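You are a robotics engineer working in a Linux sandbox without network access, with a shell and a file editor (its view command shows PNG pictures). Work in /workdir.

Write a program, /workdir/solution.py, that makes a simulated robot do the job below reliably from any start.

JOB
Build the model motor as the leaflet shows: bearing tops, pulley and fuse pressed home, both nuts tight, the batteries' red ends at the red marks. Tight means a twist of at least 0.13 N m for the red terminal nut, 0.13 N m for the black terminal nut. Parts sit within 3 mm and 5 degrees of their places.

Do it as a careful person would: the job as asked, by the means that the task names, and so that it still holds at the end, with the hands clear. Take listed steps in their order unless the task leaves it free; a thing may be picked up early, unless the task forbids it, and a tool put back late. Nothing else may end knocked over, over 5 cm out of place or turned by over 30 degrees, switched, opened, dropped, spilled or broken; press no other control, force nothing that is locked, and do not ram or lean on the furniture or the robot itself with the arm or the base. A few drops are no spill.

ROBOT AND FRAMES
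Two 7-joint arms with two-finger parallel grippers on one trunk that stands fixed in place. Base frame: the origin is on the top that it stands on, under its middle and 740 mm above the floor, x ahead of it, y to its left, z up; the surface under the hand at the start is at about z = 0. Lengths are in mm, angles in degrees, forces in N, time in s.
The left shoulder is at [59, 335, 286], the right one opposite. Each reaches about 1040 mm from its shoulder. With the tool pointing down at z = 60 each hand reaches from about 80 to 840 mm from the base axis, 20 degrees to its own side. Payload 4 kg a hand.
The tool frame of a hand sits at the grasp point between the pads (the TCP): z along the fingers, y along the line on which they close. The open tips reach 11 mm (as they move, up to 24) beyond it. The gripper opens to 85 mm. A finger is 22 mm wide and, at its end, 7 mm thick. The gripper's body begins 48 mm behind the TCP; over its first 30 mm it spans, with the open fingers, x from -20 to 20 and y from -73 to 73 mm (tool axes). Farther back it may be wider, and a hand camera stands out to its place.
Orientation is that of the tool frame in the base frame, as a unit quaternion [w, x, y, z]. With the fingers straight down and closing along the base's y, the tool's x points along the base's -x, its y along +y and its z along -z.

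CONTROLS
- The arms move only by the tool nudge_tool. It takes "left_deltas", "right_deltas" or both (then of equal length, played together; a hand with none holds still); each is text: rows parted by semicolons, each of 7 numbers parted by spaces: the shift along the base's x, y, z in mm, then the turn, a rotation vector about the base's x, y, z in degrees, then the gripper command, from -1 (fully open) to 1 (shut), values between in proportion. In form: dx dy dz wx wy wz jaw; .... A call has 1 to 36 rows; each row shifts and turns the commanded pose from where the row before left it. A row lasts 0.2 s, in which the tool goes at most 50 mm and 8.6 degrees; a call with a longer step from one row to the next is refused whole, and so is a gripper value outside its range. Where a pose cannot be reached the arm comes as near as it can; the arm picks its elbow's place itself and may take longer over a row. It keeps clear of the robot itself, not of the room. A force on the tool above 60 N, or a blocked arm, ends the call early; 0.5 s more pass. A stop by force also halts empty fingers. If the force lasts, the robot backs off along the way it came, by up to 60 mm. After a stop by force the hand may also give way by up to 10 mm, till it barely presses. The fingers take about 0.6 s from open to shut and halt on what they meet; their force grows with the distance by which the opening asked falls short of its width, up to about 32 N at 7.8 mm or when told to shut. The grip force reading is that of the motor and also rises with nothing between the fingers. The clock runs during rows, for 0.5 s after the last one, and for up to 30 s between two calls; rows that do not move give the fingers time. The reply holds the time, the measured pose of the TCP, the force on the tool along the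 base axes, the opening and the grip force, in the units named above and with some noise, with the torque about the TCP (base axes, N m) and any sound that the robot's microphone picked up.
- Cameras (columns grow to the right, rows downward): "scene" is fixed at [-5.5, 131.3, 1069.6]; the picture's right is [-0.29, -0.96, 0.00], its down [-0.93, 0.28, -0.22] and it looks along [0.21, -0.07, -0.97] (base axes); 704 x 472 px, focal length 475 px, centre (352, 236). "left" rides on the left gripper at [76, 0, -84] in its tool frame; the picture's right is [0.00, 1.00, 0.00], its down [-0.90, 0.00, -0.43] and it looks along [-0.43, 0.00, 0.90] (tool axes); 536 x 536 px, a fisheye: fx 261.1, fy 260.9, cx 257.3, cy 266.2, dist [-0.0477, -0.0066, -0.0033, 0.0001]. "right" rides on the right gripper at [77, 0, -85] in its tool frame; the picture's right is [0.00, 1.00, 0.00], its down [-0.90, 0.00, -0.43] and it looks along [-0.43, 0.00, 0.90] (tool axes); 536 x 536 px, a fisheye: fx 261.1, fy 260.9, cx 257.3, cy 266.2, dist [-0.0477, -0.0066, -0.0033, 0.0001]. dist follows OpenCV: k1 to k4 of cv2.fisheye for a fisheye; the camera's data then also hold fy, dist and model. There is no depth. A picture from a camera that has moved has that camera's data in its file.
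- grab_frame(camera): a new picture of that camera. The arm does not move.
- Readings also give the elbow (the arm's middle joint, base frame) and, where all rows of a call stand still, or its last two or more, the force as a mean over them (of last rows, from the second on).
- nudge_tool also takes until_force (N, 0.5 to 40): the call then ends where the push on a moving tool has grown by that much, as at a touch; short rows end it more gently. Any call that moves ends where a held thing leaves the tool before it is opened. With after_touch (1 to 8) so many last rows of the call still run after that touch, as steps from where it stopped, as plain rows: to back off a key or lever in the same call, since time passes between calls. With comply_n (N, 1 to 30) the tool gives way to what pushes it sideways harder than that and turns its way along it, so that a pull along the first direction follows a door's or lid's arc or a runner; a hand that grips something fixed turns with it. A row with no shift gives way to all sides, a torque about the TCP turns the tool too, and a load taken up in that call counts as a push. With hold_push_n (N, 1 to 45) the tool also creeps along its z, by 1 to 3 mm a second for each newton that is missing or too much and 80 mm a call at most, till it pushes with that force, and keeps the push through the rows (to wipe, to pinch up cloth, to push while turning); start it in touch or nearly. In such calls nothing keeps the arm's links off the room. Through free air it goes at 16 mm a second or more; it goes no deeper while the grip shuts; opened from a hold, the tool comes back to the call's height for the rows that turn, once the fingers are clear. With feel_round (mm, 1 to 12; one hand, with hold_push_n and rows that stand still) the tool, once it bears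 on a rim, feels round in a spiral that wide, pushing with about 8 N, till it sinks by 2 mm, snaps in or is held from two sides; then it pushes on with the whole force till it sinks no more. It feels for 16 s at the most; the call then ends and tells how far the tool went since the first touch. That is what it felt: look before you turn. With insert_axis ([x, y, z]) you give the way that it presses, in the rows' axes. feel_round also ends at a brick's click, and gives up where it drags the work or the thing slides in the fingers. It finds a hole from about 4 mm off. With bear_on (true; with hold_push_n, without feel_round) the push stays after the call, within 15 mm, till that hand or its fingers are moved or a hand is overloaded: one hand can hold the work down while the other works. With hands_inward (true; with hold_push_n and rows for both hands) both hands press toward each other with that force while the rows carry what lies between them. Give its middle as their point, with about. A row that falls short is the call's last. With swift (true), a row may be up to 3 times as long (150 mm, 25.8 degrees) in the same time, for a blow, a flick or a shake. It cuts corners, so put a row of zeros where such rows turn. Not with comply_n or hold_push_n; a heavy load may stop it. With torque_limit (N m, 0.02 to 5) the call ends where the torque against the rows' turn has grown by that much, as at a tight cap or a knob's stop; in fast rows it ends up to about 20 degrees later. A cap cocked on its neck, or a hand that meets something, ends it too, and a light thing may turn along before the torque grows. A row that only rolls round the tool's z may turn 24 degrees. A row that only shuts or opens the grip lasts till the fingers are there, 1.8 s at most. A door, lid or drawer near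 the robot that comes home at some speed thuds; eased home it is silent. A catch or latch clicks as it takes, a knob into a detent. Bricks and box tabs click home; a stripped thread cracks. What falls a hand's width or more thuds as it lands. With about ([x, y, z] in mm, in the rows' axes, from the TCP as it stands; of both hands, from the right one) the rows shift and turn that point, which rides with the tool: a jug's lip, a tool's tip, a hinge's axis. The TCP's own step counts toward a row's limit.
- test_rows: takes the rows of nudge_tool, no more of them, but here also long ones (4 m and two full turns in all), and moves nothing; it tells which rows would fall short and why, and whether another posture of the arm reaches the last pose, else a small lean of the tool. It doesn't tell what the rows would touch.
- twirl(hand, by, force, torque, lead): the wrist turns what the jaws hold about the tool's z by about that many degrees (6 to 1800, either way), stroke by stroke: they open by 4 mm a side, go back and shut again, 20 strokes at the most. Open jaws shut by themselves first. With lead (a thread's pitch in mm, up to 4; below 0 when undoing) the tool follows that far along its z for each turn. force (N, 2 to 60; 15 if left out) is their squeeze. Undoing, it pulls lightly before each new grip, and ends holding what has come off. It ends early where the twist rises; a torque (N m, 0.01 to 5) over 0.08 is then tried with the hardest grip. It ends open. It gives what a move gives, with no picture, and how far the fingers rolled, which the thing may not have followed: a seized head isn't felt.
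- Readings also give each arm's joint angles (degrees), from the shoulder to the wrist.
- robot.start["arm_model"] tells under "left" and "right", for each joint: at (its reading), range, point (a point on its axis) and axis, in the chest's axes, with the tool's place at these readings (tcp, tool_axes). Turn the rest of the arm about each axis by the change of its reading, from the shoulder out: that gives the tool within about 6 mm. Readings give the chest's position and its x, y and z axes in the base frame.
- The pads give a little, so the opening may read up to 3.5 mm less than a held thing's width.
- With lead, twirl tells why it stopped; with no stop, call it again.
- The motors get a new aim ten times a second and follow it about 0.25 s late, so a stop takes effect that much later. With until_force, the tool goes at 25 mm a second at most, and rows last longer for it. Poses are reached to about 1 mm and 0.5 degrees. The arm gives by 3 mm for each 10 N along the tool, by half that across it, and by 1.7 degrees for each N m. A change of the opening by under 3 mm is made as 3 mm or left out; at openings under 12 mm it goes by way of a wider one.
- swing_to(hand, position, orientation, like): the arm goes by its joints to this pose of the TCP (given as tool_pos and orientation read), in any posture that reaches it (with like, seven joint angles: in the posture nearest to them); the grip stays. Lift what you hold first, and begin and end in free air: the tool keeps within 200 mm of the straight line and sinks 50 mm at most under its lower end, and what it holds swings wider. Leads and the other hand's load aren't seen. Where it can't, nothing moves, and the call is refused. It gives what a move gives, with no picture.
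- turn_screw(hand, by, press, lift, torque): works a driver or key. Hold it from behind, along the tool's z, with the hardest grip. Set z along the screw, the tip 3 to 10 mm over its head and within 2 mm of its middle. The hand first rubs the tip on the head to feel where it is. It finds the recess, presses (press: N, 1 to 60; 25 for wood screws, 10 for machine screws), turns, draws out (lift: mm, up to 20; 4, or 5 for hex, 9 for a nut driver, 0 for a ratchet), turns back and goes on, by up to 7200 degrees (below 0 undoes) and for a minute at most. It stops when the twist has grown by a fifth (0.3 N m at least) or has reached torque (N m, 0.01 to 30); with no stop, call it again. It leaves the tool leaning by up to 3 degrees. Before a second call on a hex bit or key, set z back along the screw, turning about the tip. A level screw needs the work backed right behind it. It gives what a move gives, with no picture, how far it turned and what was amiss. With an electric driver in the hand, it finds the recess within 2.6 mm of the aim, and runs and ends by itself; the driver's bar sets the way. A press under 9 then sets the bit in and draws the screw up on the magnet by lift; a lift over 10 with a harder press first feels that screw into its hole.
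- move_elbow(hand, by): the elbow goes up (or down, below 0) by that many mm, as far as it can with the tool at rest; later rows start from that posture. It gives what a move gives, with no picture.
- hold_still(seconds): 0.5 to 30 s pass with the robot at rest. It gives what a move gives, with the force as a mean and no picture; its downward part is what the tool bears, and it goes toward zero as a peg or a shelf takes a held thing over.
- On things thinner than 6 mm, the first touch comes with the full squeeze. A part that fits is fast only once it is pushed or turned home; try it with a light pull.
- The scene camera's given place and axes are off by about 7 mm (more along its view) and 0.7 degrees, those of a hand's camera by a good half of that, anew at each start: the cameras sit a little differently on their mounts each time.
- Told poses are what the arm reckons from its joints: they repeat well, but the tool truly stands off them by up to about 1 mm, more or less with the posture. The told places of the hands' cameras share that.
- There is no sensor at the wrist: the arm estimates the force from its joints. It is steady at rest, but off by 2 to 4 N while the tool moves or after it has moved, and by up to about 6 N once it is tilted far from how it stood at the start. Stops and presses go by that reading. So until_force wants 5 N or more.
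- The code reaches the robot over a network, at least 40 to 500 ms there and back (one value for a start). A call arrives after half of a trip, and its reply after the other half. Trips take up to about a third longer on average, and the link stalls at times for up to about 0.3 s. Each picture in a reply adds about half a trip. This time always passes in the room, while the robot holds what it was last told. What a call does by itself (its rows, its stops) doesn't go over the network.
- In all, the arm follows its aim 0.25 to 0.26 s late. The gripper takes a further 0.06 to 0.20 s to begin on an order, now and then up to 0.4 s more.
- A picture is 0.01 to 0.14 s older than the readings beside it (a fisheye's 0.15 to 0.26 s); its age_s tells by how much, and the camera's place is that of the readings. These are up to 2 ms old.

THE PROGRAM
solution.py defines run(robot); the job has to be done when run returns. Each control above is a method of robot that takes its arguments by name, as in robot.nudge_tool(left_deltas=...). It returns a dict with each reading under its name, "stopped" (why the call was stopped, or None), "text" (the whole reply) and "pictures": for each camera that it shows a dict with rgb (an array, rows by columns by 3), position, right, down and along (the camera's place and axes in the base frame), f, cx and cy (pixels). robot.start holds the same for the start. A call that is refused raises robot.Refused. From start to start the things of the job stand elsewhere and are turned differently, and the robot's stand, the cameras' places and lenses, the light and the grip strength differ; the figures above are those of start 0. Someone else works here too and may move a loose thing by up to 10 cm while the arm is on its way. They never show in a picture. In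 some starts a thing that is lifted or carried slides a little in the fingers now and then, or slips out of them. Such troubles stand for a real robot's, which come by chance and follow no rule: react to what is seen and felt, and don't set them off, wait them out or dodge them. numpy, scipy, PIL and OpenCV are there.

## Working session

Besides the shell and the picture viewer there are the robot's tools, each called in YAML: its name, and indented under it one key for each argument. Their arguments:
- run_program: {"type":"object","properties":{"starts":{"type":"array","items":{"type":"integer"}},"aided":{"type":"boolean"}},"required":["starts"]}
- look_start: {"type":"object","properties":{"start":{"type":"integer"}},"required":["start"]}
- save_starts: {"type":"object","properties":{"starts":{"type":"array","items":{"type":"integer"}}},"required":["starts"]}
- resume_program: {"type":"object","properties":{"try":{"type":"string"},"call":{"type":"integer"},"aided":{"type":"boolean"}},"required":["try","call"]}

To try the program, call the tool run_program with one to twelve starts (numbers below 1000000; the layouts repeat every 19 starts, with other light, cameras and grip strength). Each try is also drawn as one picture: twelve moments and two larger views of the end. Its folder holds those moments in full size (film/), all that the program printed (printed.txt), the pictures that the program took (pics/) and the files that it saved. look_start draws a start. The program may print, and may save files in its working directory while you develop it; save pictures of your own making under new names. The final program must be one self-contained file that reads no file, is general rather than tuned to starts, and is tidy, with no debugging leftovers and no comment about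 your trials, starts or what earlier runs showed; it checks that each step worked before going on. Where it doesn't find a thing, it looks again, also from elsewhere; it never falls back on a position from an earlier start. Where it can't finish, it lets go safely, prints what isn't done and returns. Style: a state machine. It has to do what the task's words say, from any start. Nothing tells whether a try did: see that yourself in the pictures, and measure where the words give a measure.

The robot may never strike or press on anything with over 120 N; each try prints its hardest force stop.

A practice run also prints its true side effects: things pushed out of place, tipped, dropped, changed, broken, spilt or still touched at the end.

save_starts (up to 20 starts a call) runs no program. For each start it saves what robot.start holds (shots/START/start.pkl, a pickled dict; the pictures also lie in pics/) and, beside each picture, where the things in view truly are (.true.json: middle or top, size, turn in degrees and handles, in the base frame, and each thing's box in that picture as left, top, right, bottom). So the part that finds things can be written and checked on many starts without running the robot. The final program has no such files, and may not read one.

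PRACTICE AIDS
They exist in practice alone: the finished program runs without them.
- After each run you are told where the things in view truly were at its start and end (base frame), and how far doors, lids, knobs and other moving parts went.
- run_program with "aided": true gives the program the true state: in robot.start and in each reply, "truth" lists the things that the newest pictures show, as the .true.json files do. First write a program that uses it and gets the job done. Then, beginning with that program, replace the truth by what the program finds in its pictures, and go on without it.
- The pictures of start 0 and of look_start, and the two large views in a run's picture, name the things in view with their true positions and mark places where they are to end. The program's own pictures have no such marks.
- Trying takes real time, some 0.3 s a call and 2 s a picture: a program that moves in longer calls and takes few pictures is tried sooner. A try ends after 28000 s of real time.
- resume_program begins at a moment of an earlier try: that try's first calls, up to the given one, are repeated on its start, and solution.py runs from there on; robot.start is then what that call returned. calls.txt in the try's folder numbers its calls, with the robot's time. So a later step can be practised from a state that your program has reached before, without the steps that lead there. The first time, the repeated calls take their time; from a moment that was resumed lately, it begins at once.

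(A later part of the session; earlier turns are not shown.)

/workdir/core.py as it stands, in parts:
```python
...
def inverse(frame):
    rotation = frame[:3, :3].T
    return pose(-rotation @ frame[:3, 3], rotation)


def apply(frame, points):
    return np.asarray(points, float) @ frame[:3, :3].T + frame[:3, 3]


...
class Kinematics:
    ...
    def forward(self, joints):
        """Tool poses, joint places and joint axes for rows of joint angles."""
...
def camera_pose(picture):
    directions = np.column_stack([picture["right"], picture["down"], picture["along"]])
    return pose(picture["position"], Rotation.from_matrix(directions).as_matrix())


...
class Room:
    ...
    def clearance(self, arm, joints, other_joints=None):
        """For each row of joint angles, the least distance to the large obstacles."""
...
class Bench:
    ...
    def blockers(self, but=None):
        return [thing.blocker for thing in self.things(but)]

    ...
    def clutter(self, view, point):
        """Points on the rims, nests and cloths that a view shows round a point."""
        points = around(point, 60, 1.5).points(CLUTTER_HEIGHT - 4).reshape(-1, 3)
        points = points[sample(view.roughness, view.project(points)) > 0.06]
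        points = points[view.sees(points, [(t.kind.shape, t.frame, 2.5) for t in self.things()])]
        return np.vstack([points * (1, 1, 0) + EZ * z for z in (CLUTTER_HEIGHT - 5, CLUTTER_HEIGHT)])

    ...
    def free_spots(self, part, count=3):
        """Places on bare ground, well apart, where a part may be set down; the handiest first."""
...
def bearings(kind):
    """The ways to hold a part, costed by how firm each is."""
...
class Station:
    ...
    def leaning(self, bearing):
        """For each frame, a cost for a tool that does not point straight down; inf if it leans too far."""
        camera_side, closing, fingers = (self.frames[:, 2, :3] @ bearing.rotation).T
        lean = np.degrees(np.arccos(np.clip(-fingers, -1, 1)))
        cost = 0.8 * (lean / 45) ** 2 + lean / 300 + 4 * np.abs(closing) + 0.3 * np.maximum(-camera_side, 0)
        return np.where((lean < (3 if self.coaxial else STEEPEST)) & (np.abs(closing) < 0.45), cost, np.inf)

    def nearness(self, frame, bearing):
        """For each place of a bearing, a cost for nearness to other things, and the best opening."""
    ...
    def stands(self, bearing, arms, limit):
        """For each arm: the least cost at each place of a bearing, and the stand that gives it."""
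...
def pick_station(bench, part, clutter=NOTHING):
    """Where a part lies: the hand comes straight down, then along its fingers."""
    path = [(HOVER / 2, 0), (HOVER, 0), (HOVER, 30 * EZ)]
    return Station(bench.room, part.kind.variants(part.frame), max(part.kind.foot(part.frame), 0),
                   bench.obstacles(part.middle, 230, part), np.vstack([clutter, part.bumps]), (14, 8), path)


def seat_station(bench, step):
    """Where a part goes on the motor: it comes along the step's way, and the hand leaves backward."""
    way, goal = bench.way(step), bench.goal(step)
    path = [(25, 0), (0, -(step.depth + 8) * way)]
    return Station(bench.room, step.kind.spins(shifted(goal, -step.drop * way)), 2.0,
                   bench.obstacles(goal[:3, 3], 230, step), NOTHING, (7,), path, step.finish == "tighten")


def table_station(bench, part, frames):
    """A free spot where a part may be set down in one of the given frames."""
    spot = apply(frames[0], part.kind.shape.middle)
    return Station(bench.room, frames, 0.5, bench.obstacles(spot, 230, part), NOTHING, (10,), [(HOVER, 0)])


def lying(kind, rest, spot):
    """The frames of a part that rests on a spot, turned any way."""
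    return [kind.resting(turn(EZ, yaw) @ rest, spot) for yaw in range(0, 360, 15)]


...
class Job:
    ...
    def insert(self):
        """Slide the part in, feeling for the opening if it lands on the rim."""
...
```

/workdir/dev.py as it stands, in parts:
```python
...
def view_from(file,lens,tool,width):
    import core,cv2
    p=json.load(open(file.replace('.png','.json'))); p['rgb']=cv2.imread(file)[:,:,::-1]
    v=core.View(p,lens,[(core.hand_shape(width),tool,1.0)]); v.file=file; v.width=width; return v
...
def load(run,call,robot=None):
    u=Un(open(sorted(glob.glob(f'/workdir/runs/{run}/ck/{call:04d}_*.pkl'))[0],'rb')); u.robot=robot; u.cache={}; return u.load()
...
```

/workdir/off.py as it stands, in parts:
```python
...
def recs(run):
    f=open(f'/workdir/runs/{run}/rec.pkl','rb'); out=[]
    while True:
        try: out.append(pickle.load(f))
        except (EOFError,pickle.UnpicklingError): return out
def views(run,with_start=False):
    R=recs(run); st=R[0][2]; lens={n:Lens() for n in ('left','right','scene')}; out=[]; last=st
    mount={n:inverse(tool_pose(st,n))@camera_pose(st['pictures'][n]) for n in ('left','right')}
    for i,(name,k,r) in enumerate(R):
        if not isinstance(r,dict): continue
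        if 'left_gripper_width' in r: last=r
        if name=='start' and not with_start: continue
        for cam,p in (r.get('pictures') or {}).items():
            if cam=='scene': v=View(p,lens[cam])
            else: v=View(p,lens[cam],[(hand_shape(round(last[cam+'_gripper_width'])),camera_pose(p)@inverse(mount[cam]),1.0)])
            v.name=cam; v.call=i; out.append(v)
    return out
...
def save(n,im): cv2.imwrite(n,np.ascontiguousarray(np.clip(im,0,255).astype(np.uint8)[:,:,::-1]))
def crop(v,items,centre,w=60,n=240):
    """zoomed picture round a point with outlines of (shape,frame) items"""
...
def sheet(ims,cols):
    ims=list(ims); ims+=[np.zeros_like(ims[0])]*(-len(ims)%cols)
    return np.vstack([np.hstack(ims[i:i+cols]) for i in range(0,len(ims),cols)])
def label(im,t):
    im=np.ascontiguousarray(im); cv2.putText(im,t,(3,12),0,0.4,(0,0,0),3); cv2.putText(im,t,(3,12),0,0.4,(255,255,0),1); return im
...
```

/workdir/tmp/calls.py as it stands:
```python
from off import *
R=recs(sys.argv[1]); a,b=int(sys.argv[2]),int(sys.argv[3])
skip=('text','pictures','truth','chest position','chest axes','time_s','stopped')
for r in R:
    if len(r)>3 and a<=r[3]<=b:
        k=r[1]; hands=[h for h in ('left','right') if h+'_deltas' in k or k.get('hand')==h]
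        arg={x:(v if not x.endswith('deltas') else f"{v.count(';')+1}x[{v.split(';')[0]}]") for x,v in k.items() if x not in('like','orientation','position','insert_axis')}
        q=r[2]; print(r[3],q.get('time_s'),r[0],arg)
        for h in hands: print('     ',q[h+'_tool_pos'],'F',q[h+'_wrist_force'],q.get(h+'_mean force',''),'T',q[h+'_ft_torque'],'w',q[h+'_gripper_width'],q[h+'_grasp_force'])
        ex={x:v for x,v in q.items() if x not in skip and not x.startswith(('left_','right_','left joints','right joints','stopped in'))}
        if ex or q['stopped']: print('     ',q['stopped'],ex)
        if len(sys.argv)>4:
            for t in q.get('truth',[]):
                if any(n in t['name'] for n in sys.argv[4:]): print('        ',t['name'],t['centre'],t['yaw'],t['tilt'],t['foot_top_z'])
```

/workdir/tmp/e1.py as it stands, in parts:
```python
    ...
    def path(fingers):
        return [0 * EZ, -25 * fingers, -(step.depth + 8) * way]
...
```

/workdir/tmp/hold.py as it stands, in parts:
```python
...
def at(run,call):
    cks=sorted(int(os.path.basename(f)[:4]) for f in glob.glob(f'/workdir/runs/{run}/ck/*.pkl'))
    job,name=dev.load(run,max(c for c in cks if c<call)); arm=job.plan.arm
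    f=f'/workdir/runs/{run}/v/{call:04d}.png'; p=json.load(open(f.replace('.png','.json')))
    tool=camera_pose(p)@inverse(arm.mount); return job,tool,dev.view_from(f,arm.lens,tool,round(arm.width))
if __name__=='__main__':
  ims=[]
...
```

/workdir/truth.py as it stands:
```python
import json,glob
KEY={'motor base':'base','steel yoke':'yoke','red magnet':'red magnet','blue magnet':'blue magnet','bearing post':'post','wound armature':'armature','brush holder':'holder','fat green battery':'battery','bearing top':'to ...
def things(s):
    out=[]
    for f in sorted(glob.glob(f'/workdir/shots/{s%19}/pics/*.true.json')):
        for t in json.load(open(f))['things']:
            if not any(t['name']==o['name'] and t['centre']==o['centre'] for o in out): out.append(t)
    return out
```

```bash
cd /workdir && ./py tmp/calls.py 020_start28 426 430 | cut -c1-220; ./py tmp/calls.py 020_start28 857 861 | cut -c1-220; ./py tmp/calls.py 020_start28 812 815 | cut -c1-220; ./py tmp/calls.py 020_start28 890 894 battery| cut -c1-220; ls runs/020_start28/v | tail -12; cat tmp/vs.py
```

```text
426 776.3 nudge_tool {'left_deltas': '8x[-0.104 0.027 -1.356 -0.030 0.012 0.018 1.000]', 'until_force': 6.0}
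      [344.7, -50.6, 95.2] F [3.5, 0.6, 5.1]  T [0.12, 0.36, 0.04] w 12.8 24.6
427 779.3 nudge_tool {'left_deltas': '12x[-0.002 -0.001 -1.167 0.000 0.000 0.000 1.000]', 'until_force': 28.0}
      [345.0, -51.7, 91.9] F [-1.0, 5.1, 28.1]  T [0.37, 0.4, 0.07] w 12.8 24.8
      None {'heard': 'snap'}
428 781.6 nudge_tool {'left_deltas': '1x[0.000 0.000 0.000 0.000 0.000 0.000 0.529]'}
      [344.9, -51.3, 92.0] F [2.3, -0.4, 1.3] [2.2, -0.39, 1.42] T [0.25, 0.22, 0.04] w 20.0 0.1
429 783.2 nudge_tool {'left_deltas': '5x[-0.008 0.049 6.000 0.000 0.000 0.000 0.529]'}
      [343.5, -50.4, 107.7] F [3.6, 1.1, -0.2]  T [-0.09, 0.3, 0.05] w 20.0 0.0
430 784.2 nudge_tool {'left_deltas': '2x[0.000 0.000 15.438 0.000 0.000 0.000 0.529]'}
      [344.0, -50.4, 138.2] F [4.1, 0.1, 0.6]  T [0.15, 0.43, -0.09] w 20.0 0.0
857 1876.2 nudge_tool {'right_deltas': '3x[0.000 0.000 0.000 0.000 0.000 0.000 1.000]', 'hold_push_n': 28.0, 'feel_round': 2.5}
      [240.8, -28.0, 43.4] F [2.2, 0.9, 7.7] [0.98, 2.12, 9.04] T [0.26, 0.06, 0.13] w 19.2 24.6
      None {'the right tool went since the first touch': [-0.8, -1.0, -3.7]}
858 1879.2 nudge_tool {'right_deltas': '12x[-0.000 -0.001 -1.167 0.000 0.000 0.000 1.000]', 'until_force': 28.0}
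      [241.5, -28.0, 38.8] F [1.0, 0.1, 32.8]  T [-0.01, 0.01, 0.01] w 19.2 24.7
      None {'heard': 'snap'}
859 1881.1 nudge_tool {'right_deltas': '1x[0.000 0.000 0.000 0.000 0.000 0.000 0.393]'}
      [241.3, -28.0, 39.3] F [3.0, -1.1, 1.3] [3.13, -1.06, 1.5] T [0.2, 0.47, 0.15] w 25.9 0.1
860 1882.0 nudge_tool {'right_deltas': '5x[-4.334 0.565 4.111 0.000 0.000 0.000 0.393]'}
      [240.8, -28.5, 38.4] F [11.2, 0.1, 17.1]  T [0.04, 0.14, 0.27] w 25.9 0.2
      None {'right hand out of reach, approached as far as the arm can': "row 2 (row 2: the arm would meet the robot's body; short by 4.0 mm and 0.0 degrees)"}
861 1883.6 nudge_tool {'right_deltas': '5x[0.000 0.000 21.019 0.000 0.000 0.000 0.393]'}
      [234.8, -28.7, 137.3] F [1.9, 0.5, 0.1]  T [-0.17, 0.29, -0.18] w 25.9 0.0
812 1790.4 nudge_tool {'right_deltas': '1x[6.659 8.835 -10.759 -0.101 0.069 -0.121 0.228]'}
      [456.7, 294.6, 52.6] F [0.1, -2.2, 1.3]  T [0.16, -0.03, 0.21] w 32.8 0.1
813 1793.0 nudge_tool {'right_deltas': '10x[1.329 1.676 -2.177 -0.020 0.002 -0.016 0.228]', 'until_force': 6.0}
      [468.4, 310.8, 32.2] F [-2.5, -4.4, 3.0]  T [0.18, -0.04, 0.27] w 33.3 0.8
814 1794.5 nudge_tool {'right_deltas': '1x[0.000 0.000 0.000 0.000 0.000 0.000 1.000]'}
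      [472.0, 310.6, 31.7] F [2.7, -1.4, 1.2] [-1.95, -2.49, 2.28] T [0.17, -0.08, 0.18] w 0.0 20.1
815 1795.7 nudge_tool {'right_deltas': '1x[0.000 0.000 0.000 0.000 0.000 0.000 0.228]'}
      [472.1, 310.7, 30.8] F [3.8, -2.8, 2.2] [3.44, -2.68, 1.67] T [0.42, -0.06, 0.24] w 34.7 0.0
890 1926.8 nudge_tool {'right_deltas': '7x[0.025 0.074 -1.382 -0.019 0.003 0.040 1.000]', 'until_force': 6.0}
      [285.8, 85.5, 54.9] F [2.8, 2.4, -2.8]  T [-0.28, 0.42, 0.01] w 25.9 25.1
      stopped in row 7 (right hand): the force on the tool changed by as much as was asked; the commanded pose now lies on the row's line, as far along as the tool got {}
         fat green battery [276.0, 324.0, 18.0] -90.0 10 [3.0, 33.0]
         fat green battery [287.0, 92.0, 35.0] -101.0 43 [16.0, 53.0]
891 1927.9 hold_still {'seconds': 0.5}
         fat green battery [276.0, 324.0, 18.0] -90.0 10 [3.0, 33.0]
         fat green battery [287.0, 92.0, 35.0] -101.0 43 [16.0, 53.0]
892 None grab_frame {'camera': 'right'}
      None {'taken': ''}
         fat green battery [276.0, 324.0, 18.0] -90.0 10 [3.0, 33.0]
         fat green battery [287.0, 92.0, 35.0] -101.0 43 [16.0, 53.0]
893 1945.7 nudge_tool {'right_deltas': '3x[0.000 0.000 0.000 0.000 0.000 0.000 1.000]', 'hold_push_n': 8, 'feel_round': 2.5}
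      [283.3, 85.7, 47.1] F [2.7, 1.8, 6.7] [3.91, 0.12, 6.57] T [-0.27, 0.27, -0.02] w 25.9 24.7
      None {'the right tool went since the first touch': [-2.3, 0.6, 0.0]}
         fat green battery [276.0, 324.0, 18.0] -90.0 10 [3.0, 33.0]
         fat green battery [284.0, 92.0, 27.0] -100.0 43 [9.0, 45.0]
894 1947.6 nudge_tool {'right_deltas': '1x[0.000 0.000 0.000 0.000 0.000 0.000 0.224]'}
      [283.3, 85.6, 47.0] F [2.5, 2.1, 1.3] [2.46, 2.02, 1.29] T [-0.23, 0.25, 0.03] w 32.8 0.1
         fat green battery [276.0, 324.0, 18.0] -90.0 10 [3.0, 33.0]
         fat green battery [286.0, 92.0, 27.0] -100.0 33 [9.0, 45.0]
0954.json
0954.png
0959.json
0959.png
0963.json
0963.png
0966.json
0966.png
0969.json
0969.png
0972.json
0972.png
from off import *
run=sys.argv[1]; fs=sorted(glob.glob(f'runs/{run}/v/*.png'))
if len(sys.argv)>2: fs=[f'runs/{run}/v/{int(c):04d}.png' for c in sys.argv[2:]]
save('tmp/a.png',sheet([label(cv2.imread(f)[:,:,::-1],f[-8:-4]) for f in fs],min(3,len(fs))))
```

```bash
cd /workdir && ./lg 020_start28 880 895 "NONE" | grep base; cat > tmp/zoom.py <<'EOF'
from off import *
import dev,json
def load_view(run,call,job):
    f=f'/workdir/runs/{run}/v/{int(call):04d}.png'; p=json.load(open(f.replace('.png','.json')))
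    R=RC.setdefault(run,{x[3]:x for x in recs(run) if len(x)>3}); cam=R[int(call)][1]['camera']; arm=[x for x in job.arms if x.name==cam][0]
    return dev.view_from(f,arm.lens,camera_pose(p)@inverse(arm.mount),round(R[int(call)-1][2][cam+'_gripper_width']))
RC={}
def job_at(run,call):
    cks=sorted(int(os.path.basename(f)[:4]) for f in glob.glob(f'/workdir/runs/{run}/ck/*.pkl'))
    return dev.load(run,min([c for c in cks if c>=call] or cks[-1:]))[0]
if __name__=='__main__':
    run=sys.argv[1]; c=np.array(eval(sys.argv[2]),float); w=float(sys.argv[3]); ims=[]
    for a in sys.argv[4:]:
        call=int(a.rstrip('m')); job=job_at(run,call); v=load_view(run,call,job)
        ims.append(label(crop(v,[b[:2] for b in job.bench.blockers()] if a[-1]=='m' else [],apply(job.bench.base.frame,c),w,450),a))
    save('tmp/a.png',sheet(ims,min(3,len(ims))))
EOF
./py tmp/zoom.py 020_start28 "(0,0,30)" 250 963 966 969 972 954 959
```

```text
885 base 0.64 [ 0.42 0.33 -0.6 ] 0.8
888 base 0.62 [0.01 0.36 1.1 ] 1.9
```

View /workdir/tmp/a.png

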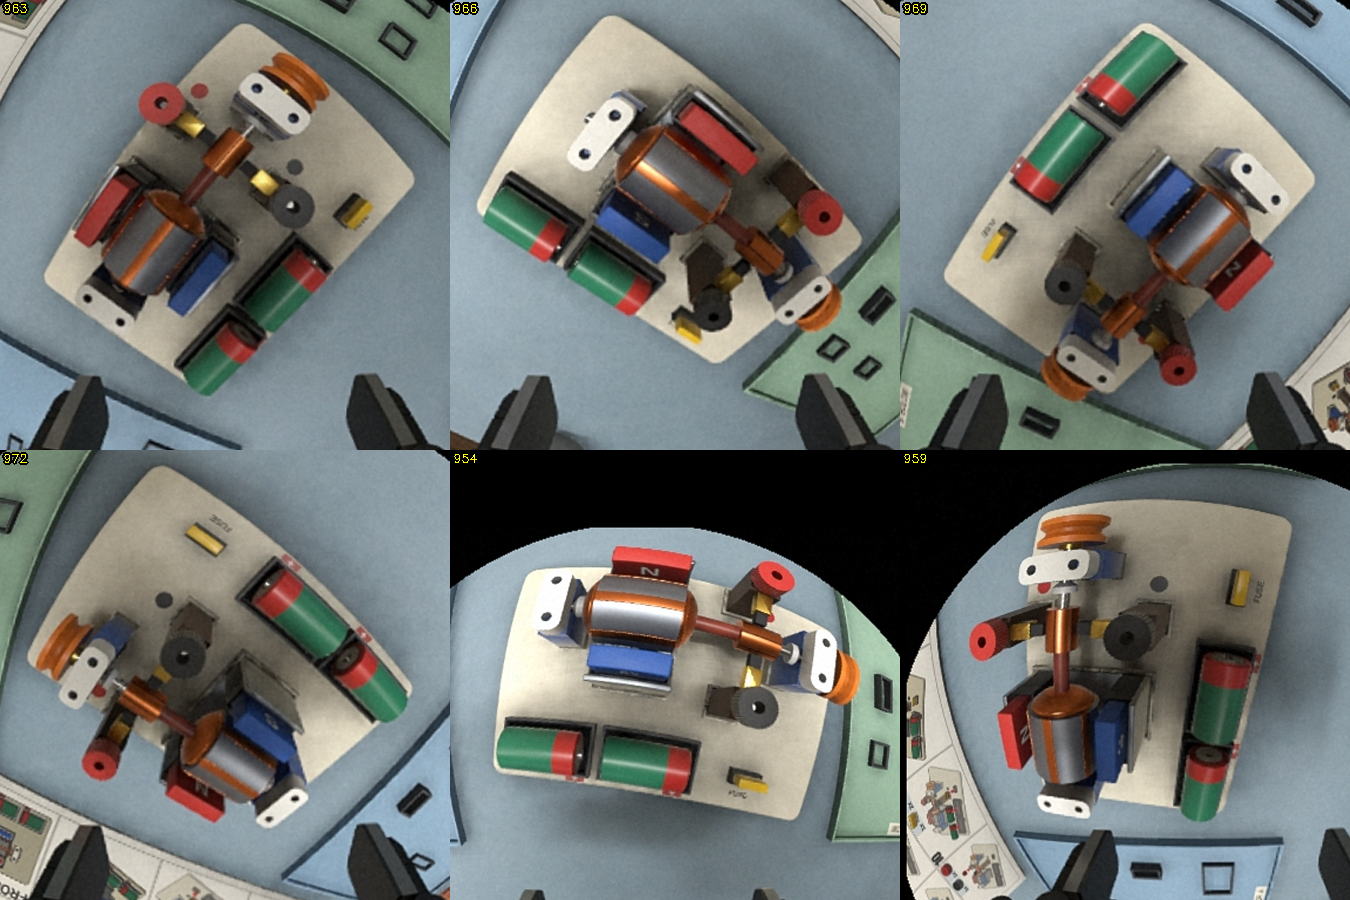

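```bash
cd /workdir && ./lg 020_start19 100 150 | head -30; echo ...; n=$(grep -m1 "sight red nut" runs/020_start19/log.txt | sed -E 's/^\[([0-9]+).*/\1/'); ./lg 020_start19 $n $((n+150)) "== (sight|prepare|approach|choose|carry|insert|recover)|base 0\.[5-9]" | head -90; cat start0/pics/000_scene.json | head -c 600; ls start0/pics
```

```text
103 stock [] []
111 refind (0.32, ([419. , 230.3, 21.7]), ([24.1, 21.4]), -3.2)
111 TROUBLE the part is not where it was
112 == take_stock yoke
112 stock [] ['yoke']
126 stock [] []
132 refind (0.71, ([410. , 234. , 27.2]), ([1.9, 0.6]), 4.4)
132 direct 0.65
132 plan left 0.66 17.5 31 [0, 0] [ 0. 29.6 39.1] None
138 refind (0.65, ([410. , 233.9, 27.3]), ([0.1, 0.1]), 4.8)
138 == pick yoke
142 closed 17.6 17.49 [-0.4 -0.3 -0.4]
144 grasp 0.68 [-0.2 0.71 -0.05]
144 T inhand [ 0.3 0.7 -0.6] tilt 0 0
150 hold 0.68 0.46 0.51 0.45 0.44 0.46 0.46 -0.1
150 T inhand [ 0.3 -0.1 -0.2] tilt 0 1
...
649 check black side brush holder [(0.68, 0.5), (0.7, 1.9), (0.69, 3.3)] [-0.1 0.3 0. ]
662 refind (0.71, ([ 313.3, -363.1, 7.6]), ([7.3, 2.8]), -1.7)
662 steady [(0.61, -1.6), (0.69, -0.0)]
662 T part err [0.5 1. 0.2] tilt 90 90
662 direct inf
662 stage [0. 0. 1.] [432. -52. 0.] 1.1 8.13
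662 stage [0. 0. 1.] [168. -76. 0.] 1.1 None
662 stage [0. 0. 1.] [447. 107. 0.] 1.1 None
662 plan left 8.13 18.4 32 [45, 45] [-16.6 0. 25.9] STAGE
670 refind (0.72, ([ 313.3, -363.1, 7.6]), ([1.7, 0.6]), -1.7)
670 steady [(0.53, -2.3), (0.56, 0.0)]
670 T part err [0.2 0.8 0.2] tilt 90 90
670 == pick red nut
674 closed 0.0 18.4 [-0.6 -0.4 0.1]
676 TROUBLE the fingers did not close on the part
677 == take_stock red nut
677 stock [] []
689 refind (0.59, ([ 306.5, -378. , 10. ]), ([14.9, 18.9]), 0.1)
689 steady [(0.48, 0.2), (0.41, 0.0)]
689 T part err [0.4 0.1 1.2] tilt 90 83
689 direct inf
689 stage [0. 0. 1.] [432. -52. 0.] 1.1 4.57
689 stage [0. 0. 1.] [168. -76. 0.] 1.1 None
689 stage [0. 0. 1.] [447. 107. 0.] 1.1 None
689 plan left 4.57 18.4 32 [53, 30] [-12. 0. 28.] STAGE
697 refind (0.55, ([ 307. , -378.3, 14. ]), ([4. , 1.8]), 4.1)
697 steady [(0.41, 3.2), (0.37, 5.0)]
697 T part err [ 0.8 -0.2 4.2] tilt 90 83
697 == pick red nut
701 closed 18.7 18.4 [ 0.2 -0.6 0.6]
703 grasp 0.21 [1.29 0.05 0.01]
703 T inhand [-2.1 1.1 1. ] tilt 88 83
704 == set_down red nut
709 hold 0.34 0.27 0.14 0.13 0.12 0.08 0.12 -0.4
709 T inhand [-1.5 0.2 1.5] tilt 171 0
712 set 1.33
720 refind (0.82, ([433.2, -54. , 6.9]), ([1.4, 2.2]), -0.6)
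720 steady [(0.73, -1.2), (0.82, -0.0)]
720 direct -0.40
720 plan left 1.1 18.4 32 [0, 0] [ 0. 0. 28.7] None
726 refind (0.63, ([433. , -53.6, 4.7]), ([2.7, 2.8]), -2.9)
726 steady [(0.63, -3.4), (0.69, -0.0)]
726 == pick red nut
730 closed 18.7 18.4 [ 0.2 0.2 -0.3]
732 grasp 0.34 [-0.17 0.09 -0. ]
732 T inhand [-0. 0.9 0.1] tilt 180 0
737 hold 0.36 0.36 0.26 0.10 0.11 0.11 0.15 -0.1
737 T inhand [-0. 1.3 0.3] tilt 180 0
740 hold 0.30 0.37 0.34 0.17 0.18 0.18 0.20 2.7
740 T inhand [-0. 0.7 0.3] tilt 180 0
741 lined [ 0.06 -0.3 -0.19]
742 short -0.3 of 5.0 [-0.46 -0.68]
742 short -0.3 of 5.0 [-0.46 -0.68]
743 TROUBLE the part would not go in
744 == set_down red nut
747 hold 0.44 0.23 0.22 0.06 0.04 0.14 0.14 -0.2
747 T inhand [ 0.1 -0.2 0.5] tilt 180 0
749 set -0.00
757 refind (0.8, ([432.6, -52.4, 6.6]), ([0.7, 2.7]), -1.0)
757 steady [(0.72, -1.6), (0.77, -0.0)]
757 T part err [ 0.9 -0.7 0.2] tilt 180 0
757 direct -1.90
757 plan left 1.1 18.4 32 [0, 0] [ 0. 0. 28.7] None
764 refind (0.6, ([432.4, -52. , 4.1]), ([3.3, 1.4]), -3.3)
764 steady [(0.61, -3.5), (0.61, -0.0)]
764 T part err [ 0.4 0. -3. ] tilt 180 2
764 == pick red nut
768 closed 19.3 18.4 [0.1 0.4 0.4]
770 grasp 0.4 [-1.76 0.22 -0.01]
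770 T inhand [-0.1 0.2 -3. ] tilt 180 2
775 hold 0.32 0.04 0.09 0.09 0.15 0.14 0.09 -0.1
775 T inhand [ 0.4 1.1 -3.4] tilt 178 0
778 hold 0.35 0.07 0.13 0.12 0.21 0.22 0.22 -0.1
778 T inhand [ 0.1 0.6 -3.1] tilt 178 0
779 lined [-0.71 -0.39 -0.21]
780 short -1.1 of 5.0 [ 0.18 -0.37]
780 short -1.1 of 5.0 [ 0.18 -0.37]
781 TROUBLE the part would not go in
782 == set_down red nut
785 hold 0.29 0.18 0.04 0.06 0.13 0.12 0.10 -0.1
785 T inhand [-0.3 0.4 -3.6] tilt 179 2
787 set -3.20
795 refind (0.82, ([432.7, -52.5, 6.4]), ([1.1, 3.6]), -1.1)
795 steady [(0.74, -1.4), (0.84, -0.0)]
795 direct -3.40
795 plan left 1.1 18.4 32 [0, 0] [ 0. 0. 28.7] None
{"position": [-5.5, 131.3, 1069.6], "right": [-0.2925, -0.9563, 0.0], "down": [-0.9318, 0.285, -0.2248], "along": [0.2149, -0.0657, -0.9744], "f": 474.8, "cx": 352.0, "cy": 236.0, "age_s": 0.068}000_left.json
000_left.png
000_right.json
000_right.png
000_scene.json
000_scene.png
```

```bash
cd /workdir && cat > tmp/zw.py <<'EOF'
# zoom at world points: run:call:x,y,z ... first arg width
from off import *
sys.path.insert(0,'/workdir/tmp')
from zoom import load_view,job_at
w=float(sys.argv[1]); ims=[]
for a in sys.argv[2:]:
    run,call,c=a.split(':'); m=call[-1]=='m'; call=int(call.rstrip('m')); job=job_at(run,call); v=load_view(run,call,job)
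    ims.append(label(crop(v,[b[:2] for b in job.bench.blockers()] if m else [],np.array(eval(c),float),w,360),a[4:]))
save('tmp/a.png',sheet(ims,min(4,len(ims))))
EOF
ls runs/020_start19/v | awk -F. '$2=="png" && $1>=655 && $1<=800 {printf $1" "}'; ls runs/020_start28/v | awk -F. '$2=="png" && $1>=600 && $1<=760 {printf $1" "}'
./py tmp/zw.py 45 020_start19:662:313,-364,9 020_start19:670:313,-364,9 020_start19:689:306,-378,9 020_start19:697:306,-378,9 020_start19:720:433,-54,8 020_start19:726:433,-54,8 020_start19:757:433,-53,8 020_start19:764:433,-53,8 020_start28:609:296,-352,9 020_start28:617:296,-352,9 020_start28:638:198,98,8 020_start28:644:198,98,8
```

```text
0656 0662 0670 0682 0689 0697 0703 0709 0720 0726 0732 0737 0740 0747 0757 0764 0770 0775 0778 0785 0795 0604 0609 0617 0623 0628 0638 0644 0649 0655 0660 0663 0672 0675 0679 0691 0694 0700 0707 0713 0718 0725 0730 0735 0740 0747 0753 0758 
```

View /workdir/tmp/a.png

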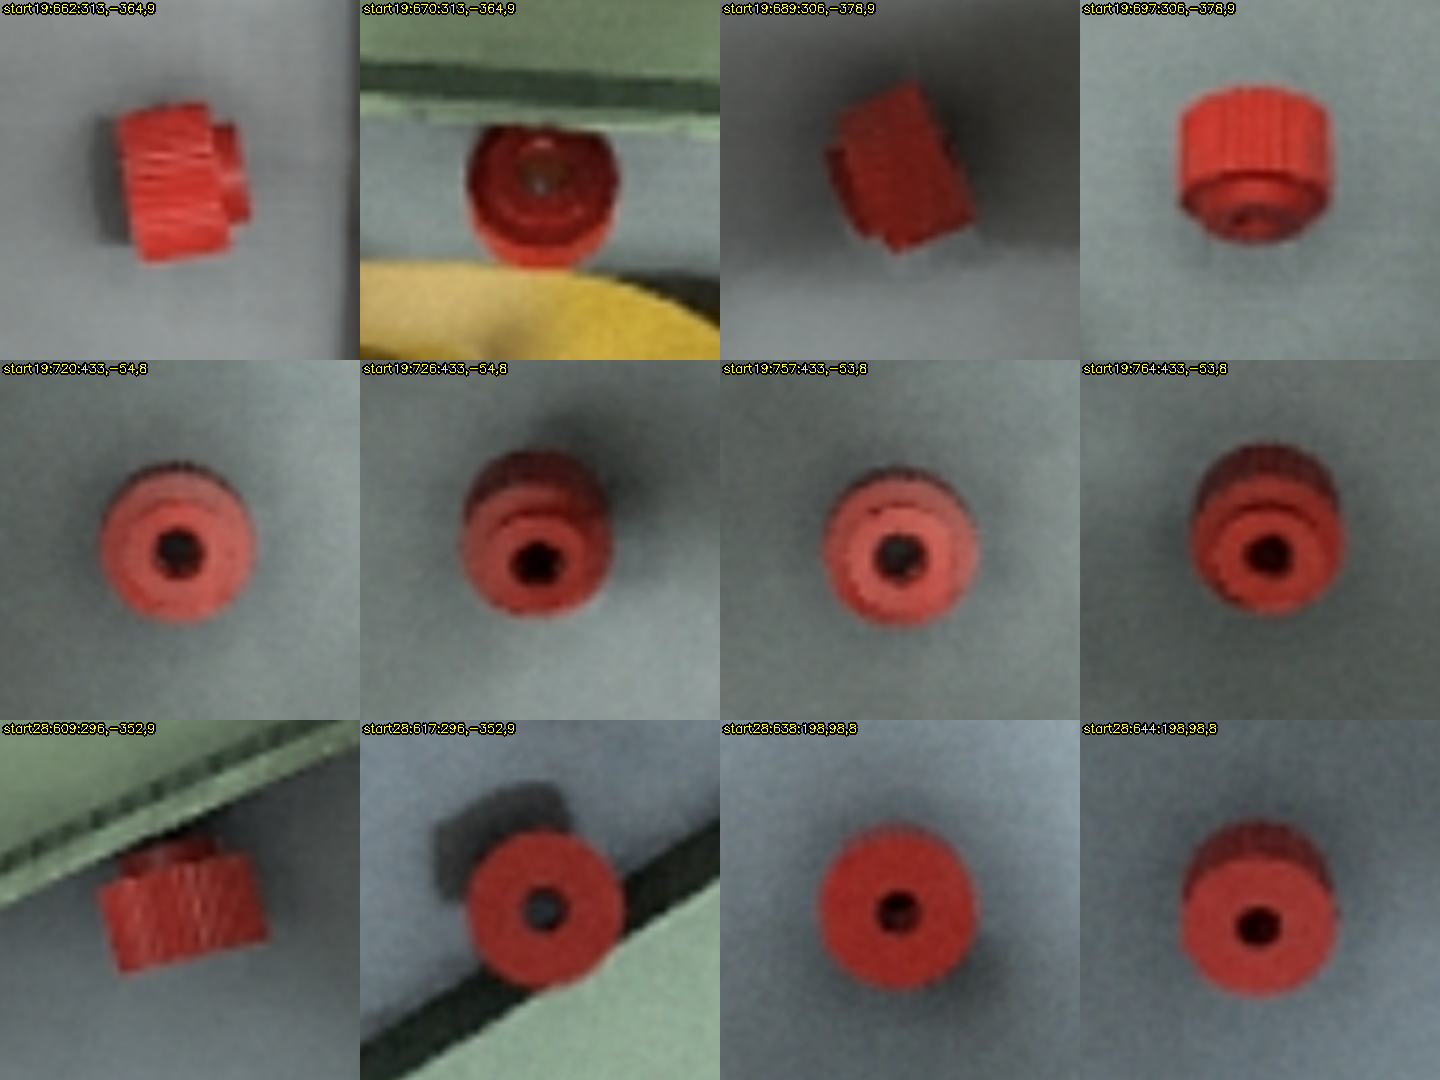

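```bash
cd /workdir && ./lg 020_start28 430 470 NONE | grep "refind\|stage"; ./lg 020_start28 795 845 NONE | grep "refind\|steady\|direct"; ./lg 020_start20 720 760 NONE | head -12; ls runs/020_start28/v | awk -F. '$2=="png" && ($1>=430 && $1<=520 || $1>=795 && $1<=860) {printf $1" "}'
```

```text
435 refind (0.83, ([ 375.4, -284.8, 11.7]), ([0.5, 0.3]), 4.9)
435 stage [-1. 0. 0.] [189. 98. 0.] 1.17 4.46
435 stage [-1. 0. 0.] [168. -31. 0.] 1.17 None
435 stage [-1. 0. 0.] [168. -31. 0.] 1.17 None
435 stage [-1. 0. 0.] [141. 221. 0.] 1.6 None
435 stage [-1. 0. 0.] [141. 221. 0.] 1.64 None
443 refind (0.72, ([ 375.2, -284.5, 12.7]), ([1.1, 0.3]), 6.0)
466 refind (0.62, ([188.4, 103.3, 16. ]), ([6. , 3.4]), -0.1)
802 refind (0.83, ([480.7, 325.1, 9. ]), ([0.6, 1. ]), 5.2)
802 steady [(0.71, 5.2), (0.75, 5.1)]
802 direct 9.25
810 refind (0.83, ([480.5, 325. , 8.7]), ([1.1, 3.1]), 5.4)
810 steady [(0.71, 5.5), (0.71, 5.2)]
829 refind (0.84, ([475.6, 336.1, 8.5]), ([12.2, 2.9]), 5.4)
829 steady [(0.7, 5.3), (0.79, 5.1)]
829 direct 8.86
837 refind (0.84, ([475.6, 336.1, 8.5]), ([0.7, 2.3]), 5.4)
837 steady [(0.71, 5.4), (0.8, 5.1)]
728 refind (0.82, ([456.2, 376.1, 8.1]), ([0.5, 1.5]), 5.1)
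728 steady [(0.75, 5.1), (0.89, 5.0)]
728 == prepare fuse
728 direct inf
728 TROUBLE there is no way to take the part
728 == recover fuse
729 == take_stock fuse
729 stock [] []
729 == choose fuse
729 == sight fuse
738 refind (0.86, ([456.2, 376.1, 7. ]), ([0.8, 1.7]), 4.1)
738 steady [(0.76, 4.1), (0.87, 4.9)]
0435 0443 0449 0455 0466 0472 0478 0483 0486 0496 0499 0503 0513 0516 0797 0802 0810 0824 0829 0837 0843 0849 0852 0856 
```

```bash
cd /workdir && ./py tmp/zw.py 55 020_start28:435:375,-285,12 020_start28:443:375,-285,12 020_start28:466:188,103,16 020_start28:472:188,103,16 020_start28:496:337,-67,58 020_start28:499:337,-67,58  020_start28:513:337,-67,58 020_start28:516:337,-67,58 020_start28:802:480,325,9 020_start28:810:480,325,9 020_start28:829m:475,336,9 020_start20:728:456,376,9
```

```text
(no output)
```

View /workdir/tmp/a.png

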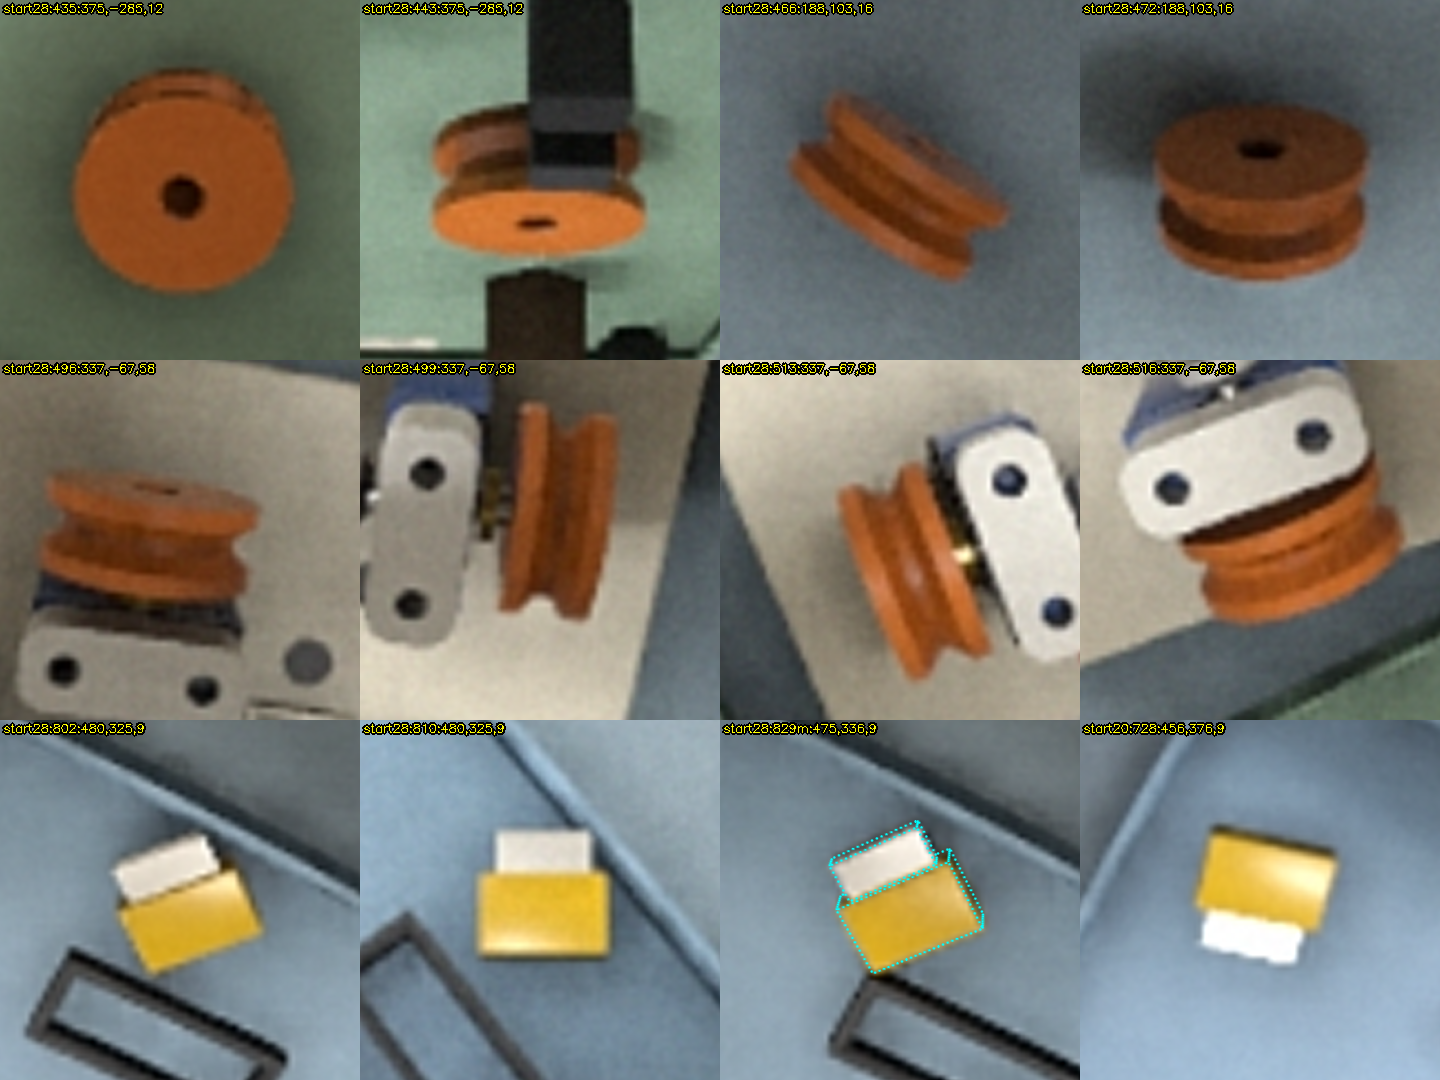

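```bash
cd /workdir && cat > tmp/pf.py <<'EOF'
from off import *
import dev
core.trace=lambda *a: print(*a)
job,_=dev.load(sys.argv[1],int(sys.argv[2])); b=job.bench; part=job.part; k=part.kind
seat=seat_station(b,job.step); src=pick_station(b,part,b.clutter(job.sights[0],part.middle))
spots_=b.free_spots(part); print(spots_)
tab=table_station(b,part,lying(k,k.stands[0],spots_[0]))
for br in bearings(k):
    if not np.isfinite(seat.leaning(br).min()) or not np.isfinite(tab.leaning(br).min()): continue
    out=[]
    for st in (src,tab,seat):
        r=st.stands(br,job.arms,np.inf); out.append({a.name[0]:(round(float((c+br.costs).min()),1),round(float(c.min()),1)) for a,(c,_) in r.items()})
    i=seat.leaning(br).argmin(); n=seat.nearness(seat.frames[i],br)[0]; i=tab.leaning(br).argmin(); m=tab.nearness(tab.frames[i],br)[0]
    print(br.width,np.round(br.rotation[:,2],2),np.round(br.rotation[:,0],2),'hold',round(br.costs.min(),2),'lean',round(tab.leaning(br).min(),2),round(seat.leaning(br).min(),2),'near',np.round([(n+br.costs).min(),(m+br.costs).min(),(n+m+br.costs).min()],1),out)
EOF
./py tmp/pf.py 020_start20 728;  ./py tmp/pf.py 020_start28 802; ./py - <<'EOF'
from off import *
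import dev
job,_=dev.load('020_start28',860); R={x[3]:x for x in recs('020_start28') if len(x)>3}
arm=job.arms[1]
for c in (849,853,859,860,861):
    q=R[c][2] if 'right_tool_pos' in R[c][2] else R[c-1][2]
    j=np.array(q['right_joint angles']); T,P,_=arm.kinematics.forward(j); print(c,j,np.round(P[0,[1,3,5]]).tolist(),np.round(T[0,:3,3]),job.room.clearance(arm,j[None]),q['left_tool_pos'])
print(R[860][2]['text'])
EOF
```

```text
[array([429., -46.,   0.]), array([168., -82.,   0.]), array([450., 113.,   0.])]
18.8 [ 0.   -0.5  -0.87] [ 0.   -0.87  0.5 ] hold 0.61 lean 1.88 0.48 near [inf inf inf] [{}, {}, {}]
18.8 [ 0.   -0.71 -0.71] [ 0.   -0.71  0.71] hold 0.61 lean 1.16 0.97 near [inf inf inf] [{}, {'l': (4.5, 1.9), 'r': (4.5, 1.9)}, {}]
18.8 [ 0.   -0.87 -0.5 ] [ 0.   -0.5   0.87] hold 0.61 lean 0.61 1.65 near [inf 2.7 inf] [{'l': (4.5, 1.8)}, {'l': (3.3, 0.7), 'r': (3.3, 0.7)}, {}]
18.8 [ 0.   -0.87 -0.5 ] [ 0.    0.5  -0.87] hold 0.61 lean 0.46 1.91 near [inf 2.7 inf] [{'l': (4.5, 1.7)}, {'l': (3.1, 0.6), 'r': (3.1, 0.6)}, {}]
18.8 [ 0.   -0.71 -0.71] [ 0.    0.71 -0.71] hold 0.61 lean 0.95 1.19 near [inf inf inf] [{}, {'l': (4.3, 1.7), 'r': (4.3, 1.7)}, {}]
18.8 [ 0.   -0.5  -0.87] [ 0.    0.87 -0.5 ] hold 0.61 lean 1.62 0.63 near [inf inf inf] [{}, {}, {}]
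[array([198.,  92.,   0.]), array([177., -37.,   0.]), array([153., 224.,   0.])]
18.8 [ 0.   -0.5  -0.87] [ 0.   -0.87  0.5 ] hold 0.61 lean 1.88 0.47 near [inf inf inf] [{}, {}, {}]
18.8 [ 0.   -0.71 -0.71] [ 0.   -0.71  0.71] hold 0.61 lean 1.16 0.96 near [inf 2.7 inf] [{'l': (6.5, 4.0), 'r': (6.7, 4.2)}, {'l': (4.5, 1.9), 'r': (4.5, 1.9)}, {}]
18.8 [ 0.   -0.87 -0.5 ] [ 0.   -0.5   0.87] hold 0.61 lean 0.61 1.64 near [inf 2.7 inf] [{'l': (5.9, 3.5), 'r': (6.0, 3.6)}, {'l': (3.3, 0.7), 'r': (3.3, 0.7)}, {}]
18.8 [ 0.   -0.87 -0.5 ] [ 0.    0.5  -0.87] hold 0.61 lean 0.46 1.9 near [inf 2.7 inf] [{'l': (5.7, 3.3), 'r': (5.7, 3.3)}, {'l': (3.2, 0.7), 'r': (3.1, 0.6)}, {}]
18.8 [ 0.   -0.71 -0.71] [ 0.    0.71 -0.71] hold 0.61 lean 0.95 1.18 near [inf 2.7 inf] [{'l': (6.7, 4.2), 'r': (6.5, 4.0)}, {'l': (4.4, 1.8), 'r': (4.3, 1.7)}, {}]
18.8 [ 0.   -0.5  -0.87] [ 0.    0.87 -0.5 ] hold 0.61 lean 1.62 0.62 near [inf 2.3 inf] [{}, {}, {}]
849 [ 92.5  30.7  -3.7 125.6  57.5  56.3  27.1] [[66.0, -330.0, 286.0], [56.0, -116.0, 648.0], [28.0, 9.0, 360.0]] [242. -28. 140.] [15.07491386] [325.6, 470.2, 330.1]
853 [ 95.2  45.2  -0.8 127.2  68.3  48.    9.1] [[66.0, -330.0, 286.0], [38.0, -32.0, 582.0], [25.0, 8.0, 271.0]] [241. -28.  52.] [-4.77206861] [325.6, 470.2, 330.1]
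859 [ 96.3  48.5  -1.1 128.   72.7  48.5   4.1] [[66.0, -329.0, 286.0], [31.0, -16.0, 565.0], [18.0, 1.0, 251.0]] [241. -28.  39.] [-16.43955575] [325.6, 470.2, 330.1]
860 [ 96.2  48.5  -1.2 128.   72.6  48.4   4. ] [[66.0, -329.0, 286.0], [31.0, -16.0, 565.0], [18.0, 1.0, 251.0]] [241. -28.  38.] [-16.28629165] [325.6, 470.2, 330.1]
861 [ 92.4  31.2  -6.5 127.3  60.1  56.9  23.9] [[66.0, -330.0, 286.0], [56.0, -113.0, 646.0], [17.0, -1.0, 355.0]] [235. -29. 137.] [2.90011382] [325.6, 470.2, 330.1]
time_s: 1882.0
left_tool_pos: [325.6, 470.2, 330.1]
left_orientation: [0.0, 1.0, 0.0, 0.0]
left_wrist_force: [2.8, -0.1, -1.0]
left_ft_torque: [0.09, 0.25, 0.1]
left_gripper_width: 84.8
left_grasp_force: 0.1
left_joint angles: [-22.9, -1.1, 5.0, 103.4, 0.2, 77.7, 27.8]
left_elbow: [51.0, 332.1, 707.1]
right_tool_pos: [240.8, -28.5, 38.4]
right_orientation: [0.395, 0.063, 0.916, -0.025]
right_wrist_force: [11.2, 0.1, 17.1]
right_ft_torque: [0.04, 0.14, 0.27]
right_gripper_width: 25.9
right_grasp_force: 0.2
right_joint angles: [96.2, 48.5, -1.2, 128.0, 72.6, 48.4, 4.0]
right_elbow: [31.9, -16.1, 565.0]
right hand out of reach, approached as far as the arm can: row 2 (row 2: the arm would meet the robot's body; short by 4.0 mm and 0.0 degrees)
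right joints allow a turn about the tool's z of: [30.0, -170.0]
chest position: [0.1, -0.1, 285.9]
chest axes: [[1.0, 0.0, 0.0001], [0.0, 1.0, 0.0], [-0.0001, 0.0, 1.0]]
```

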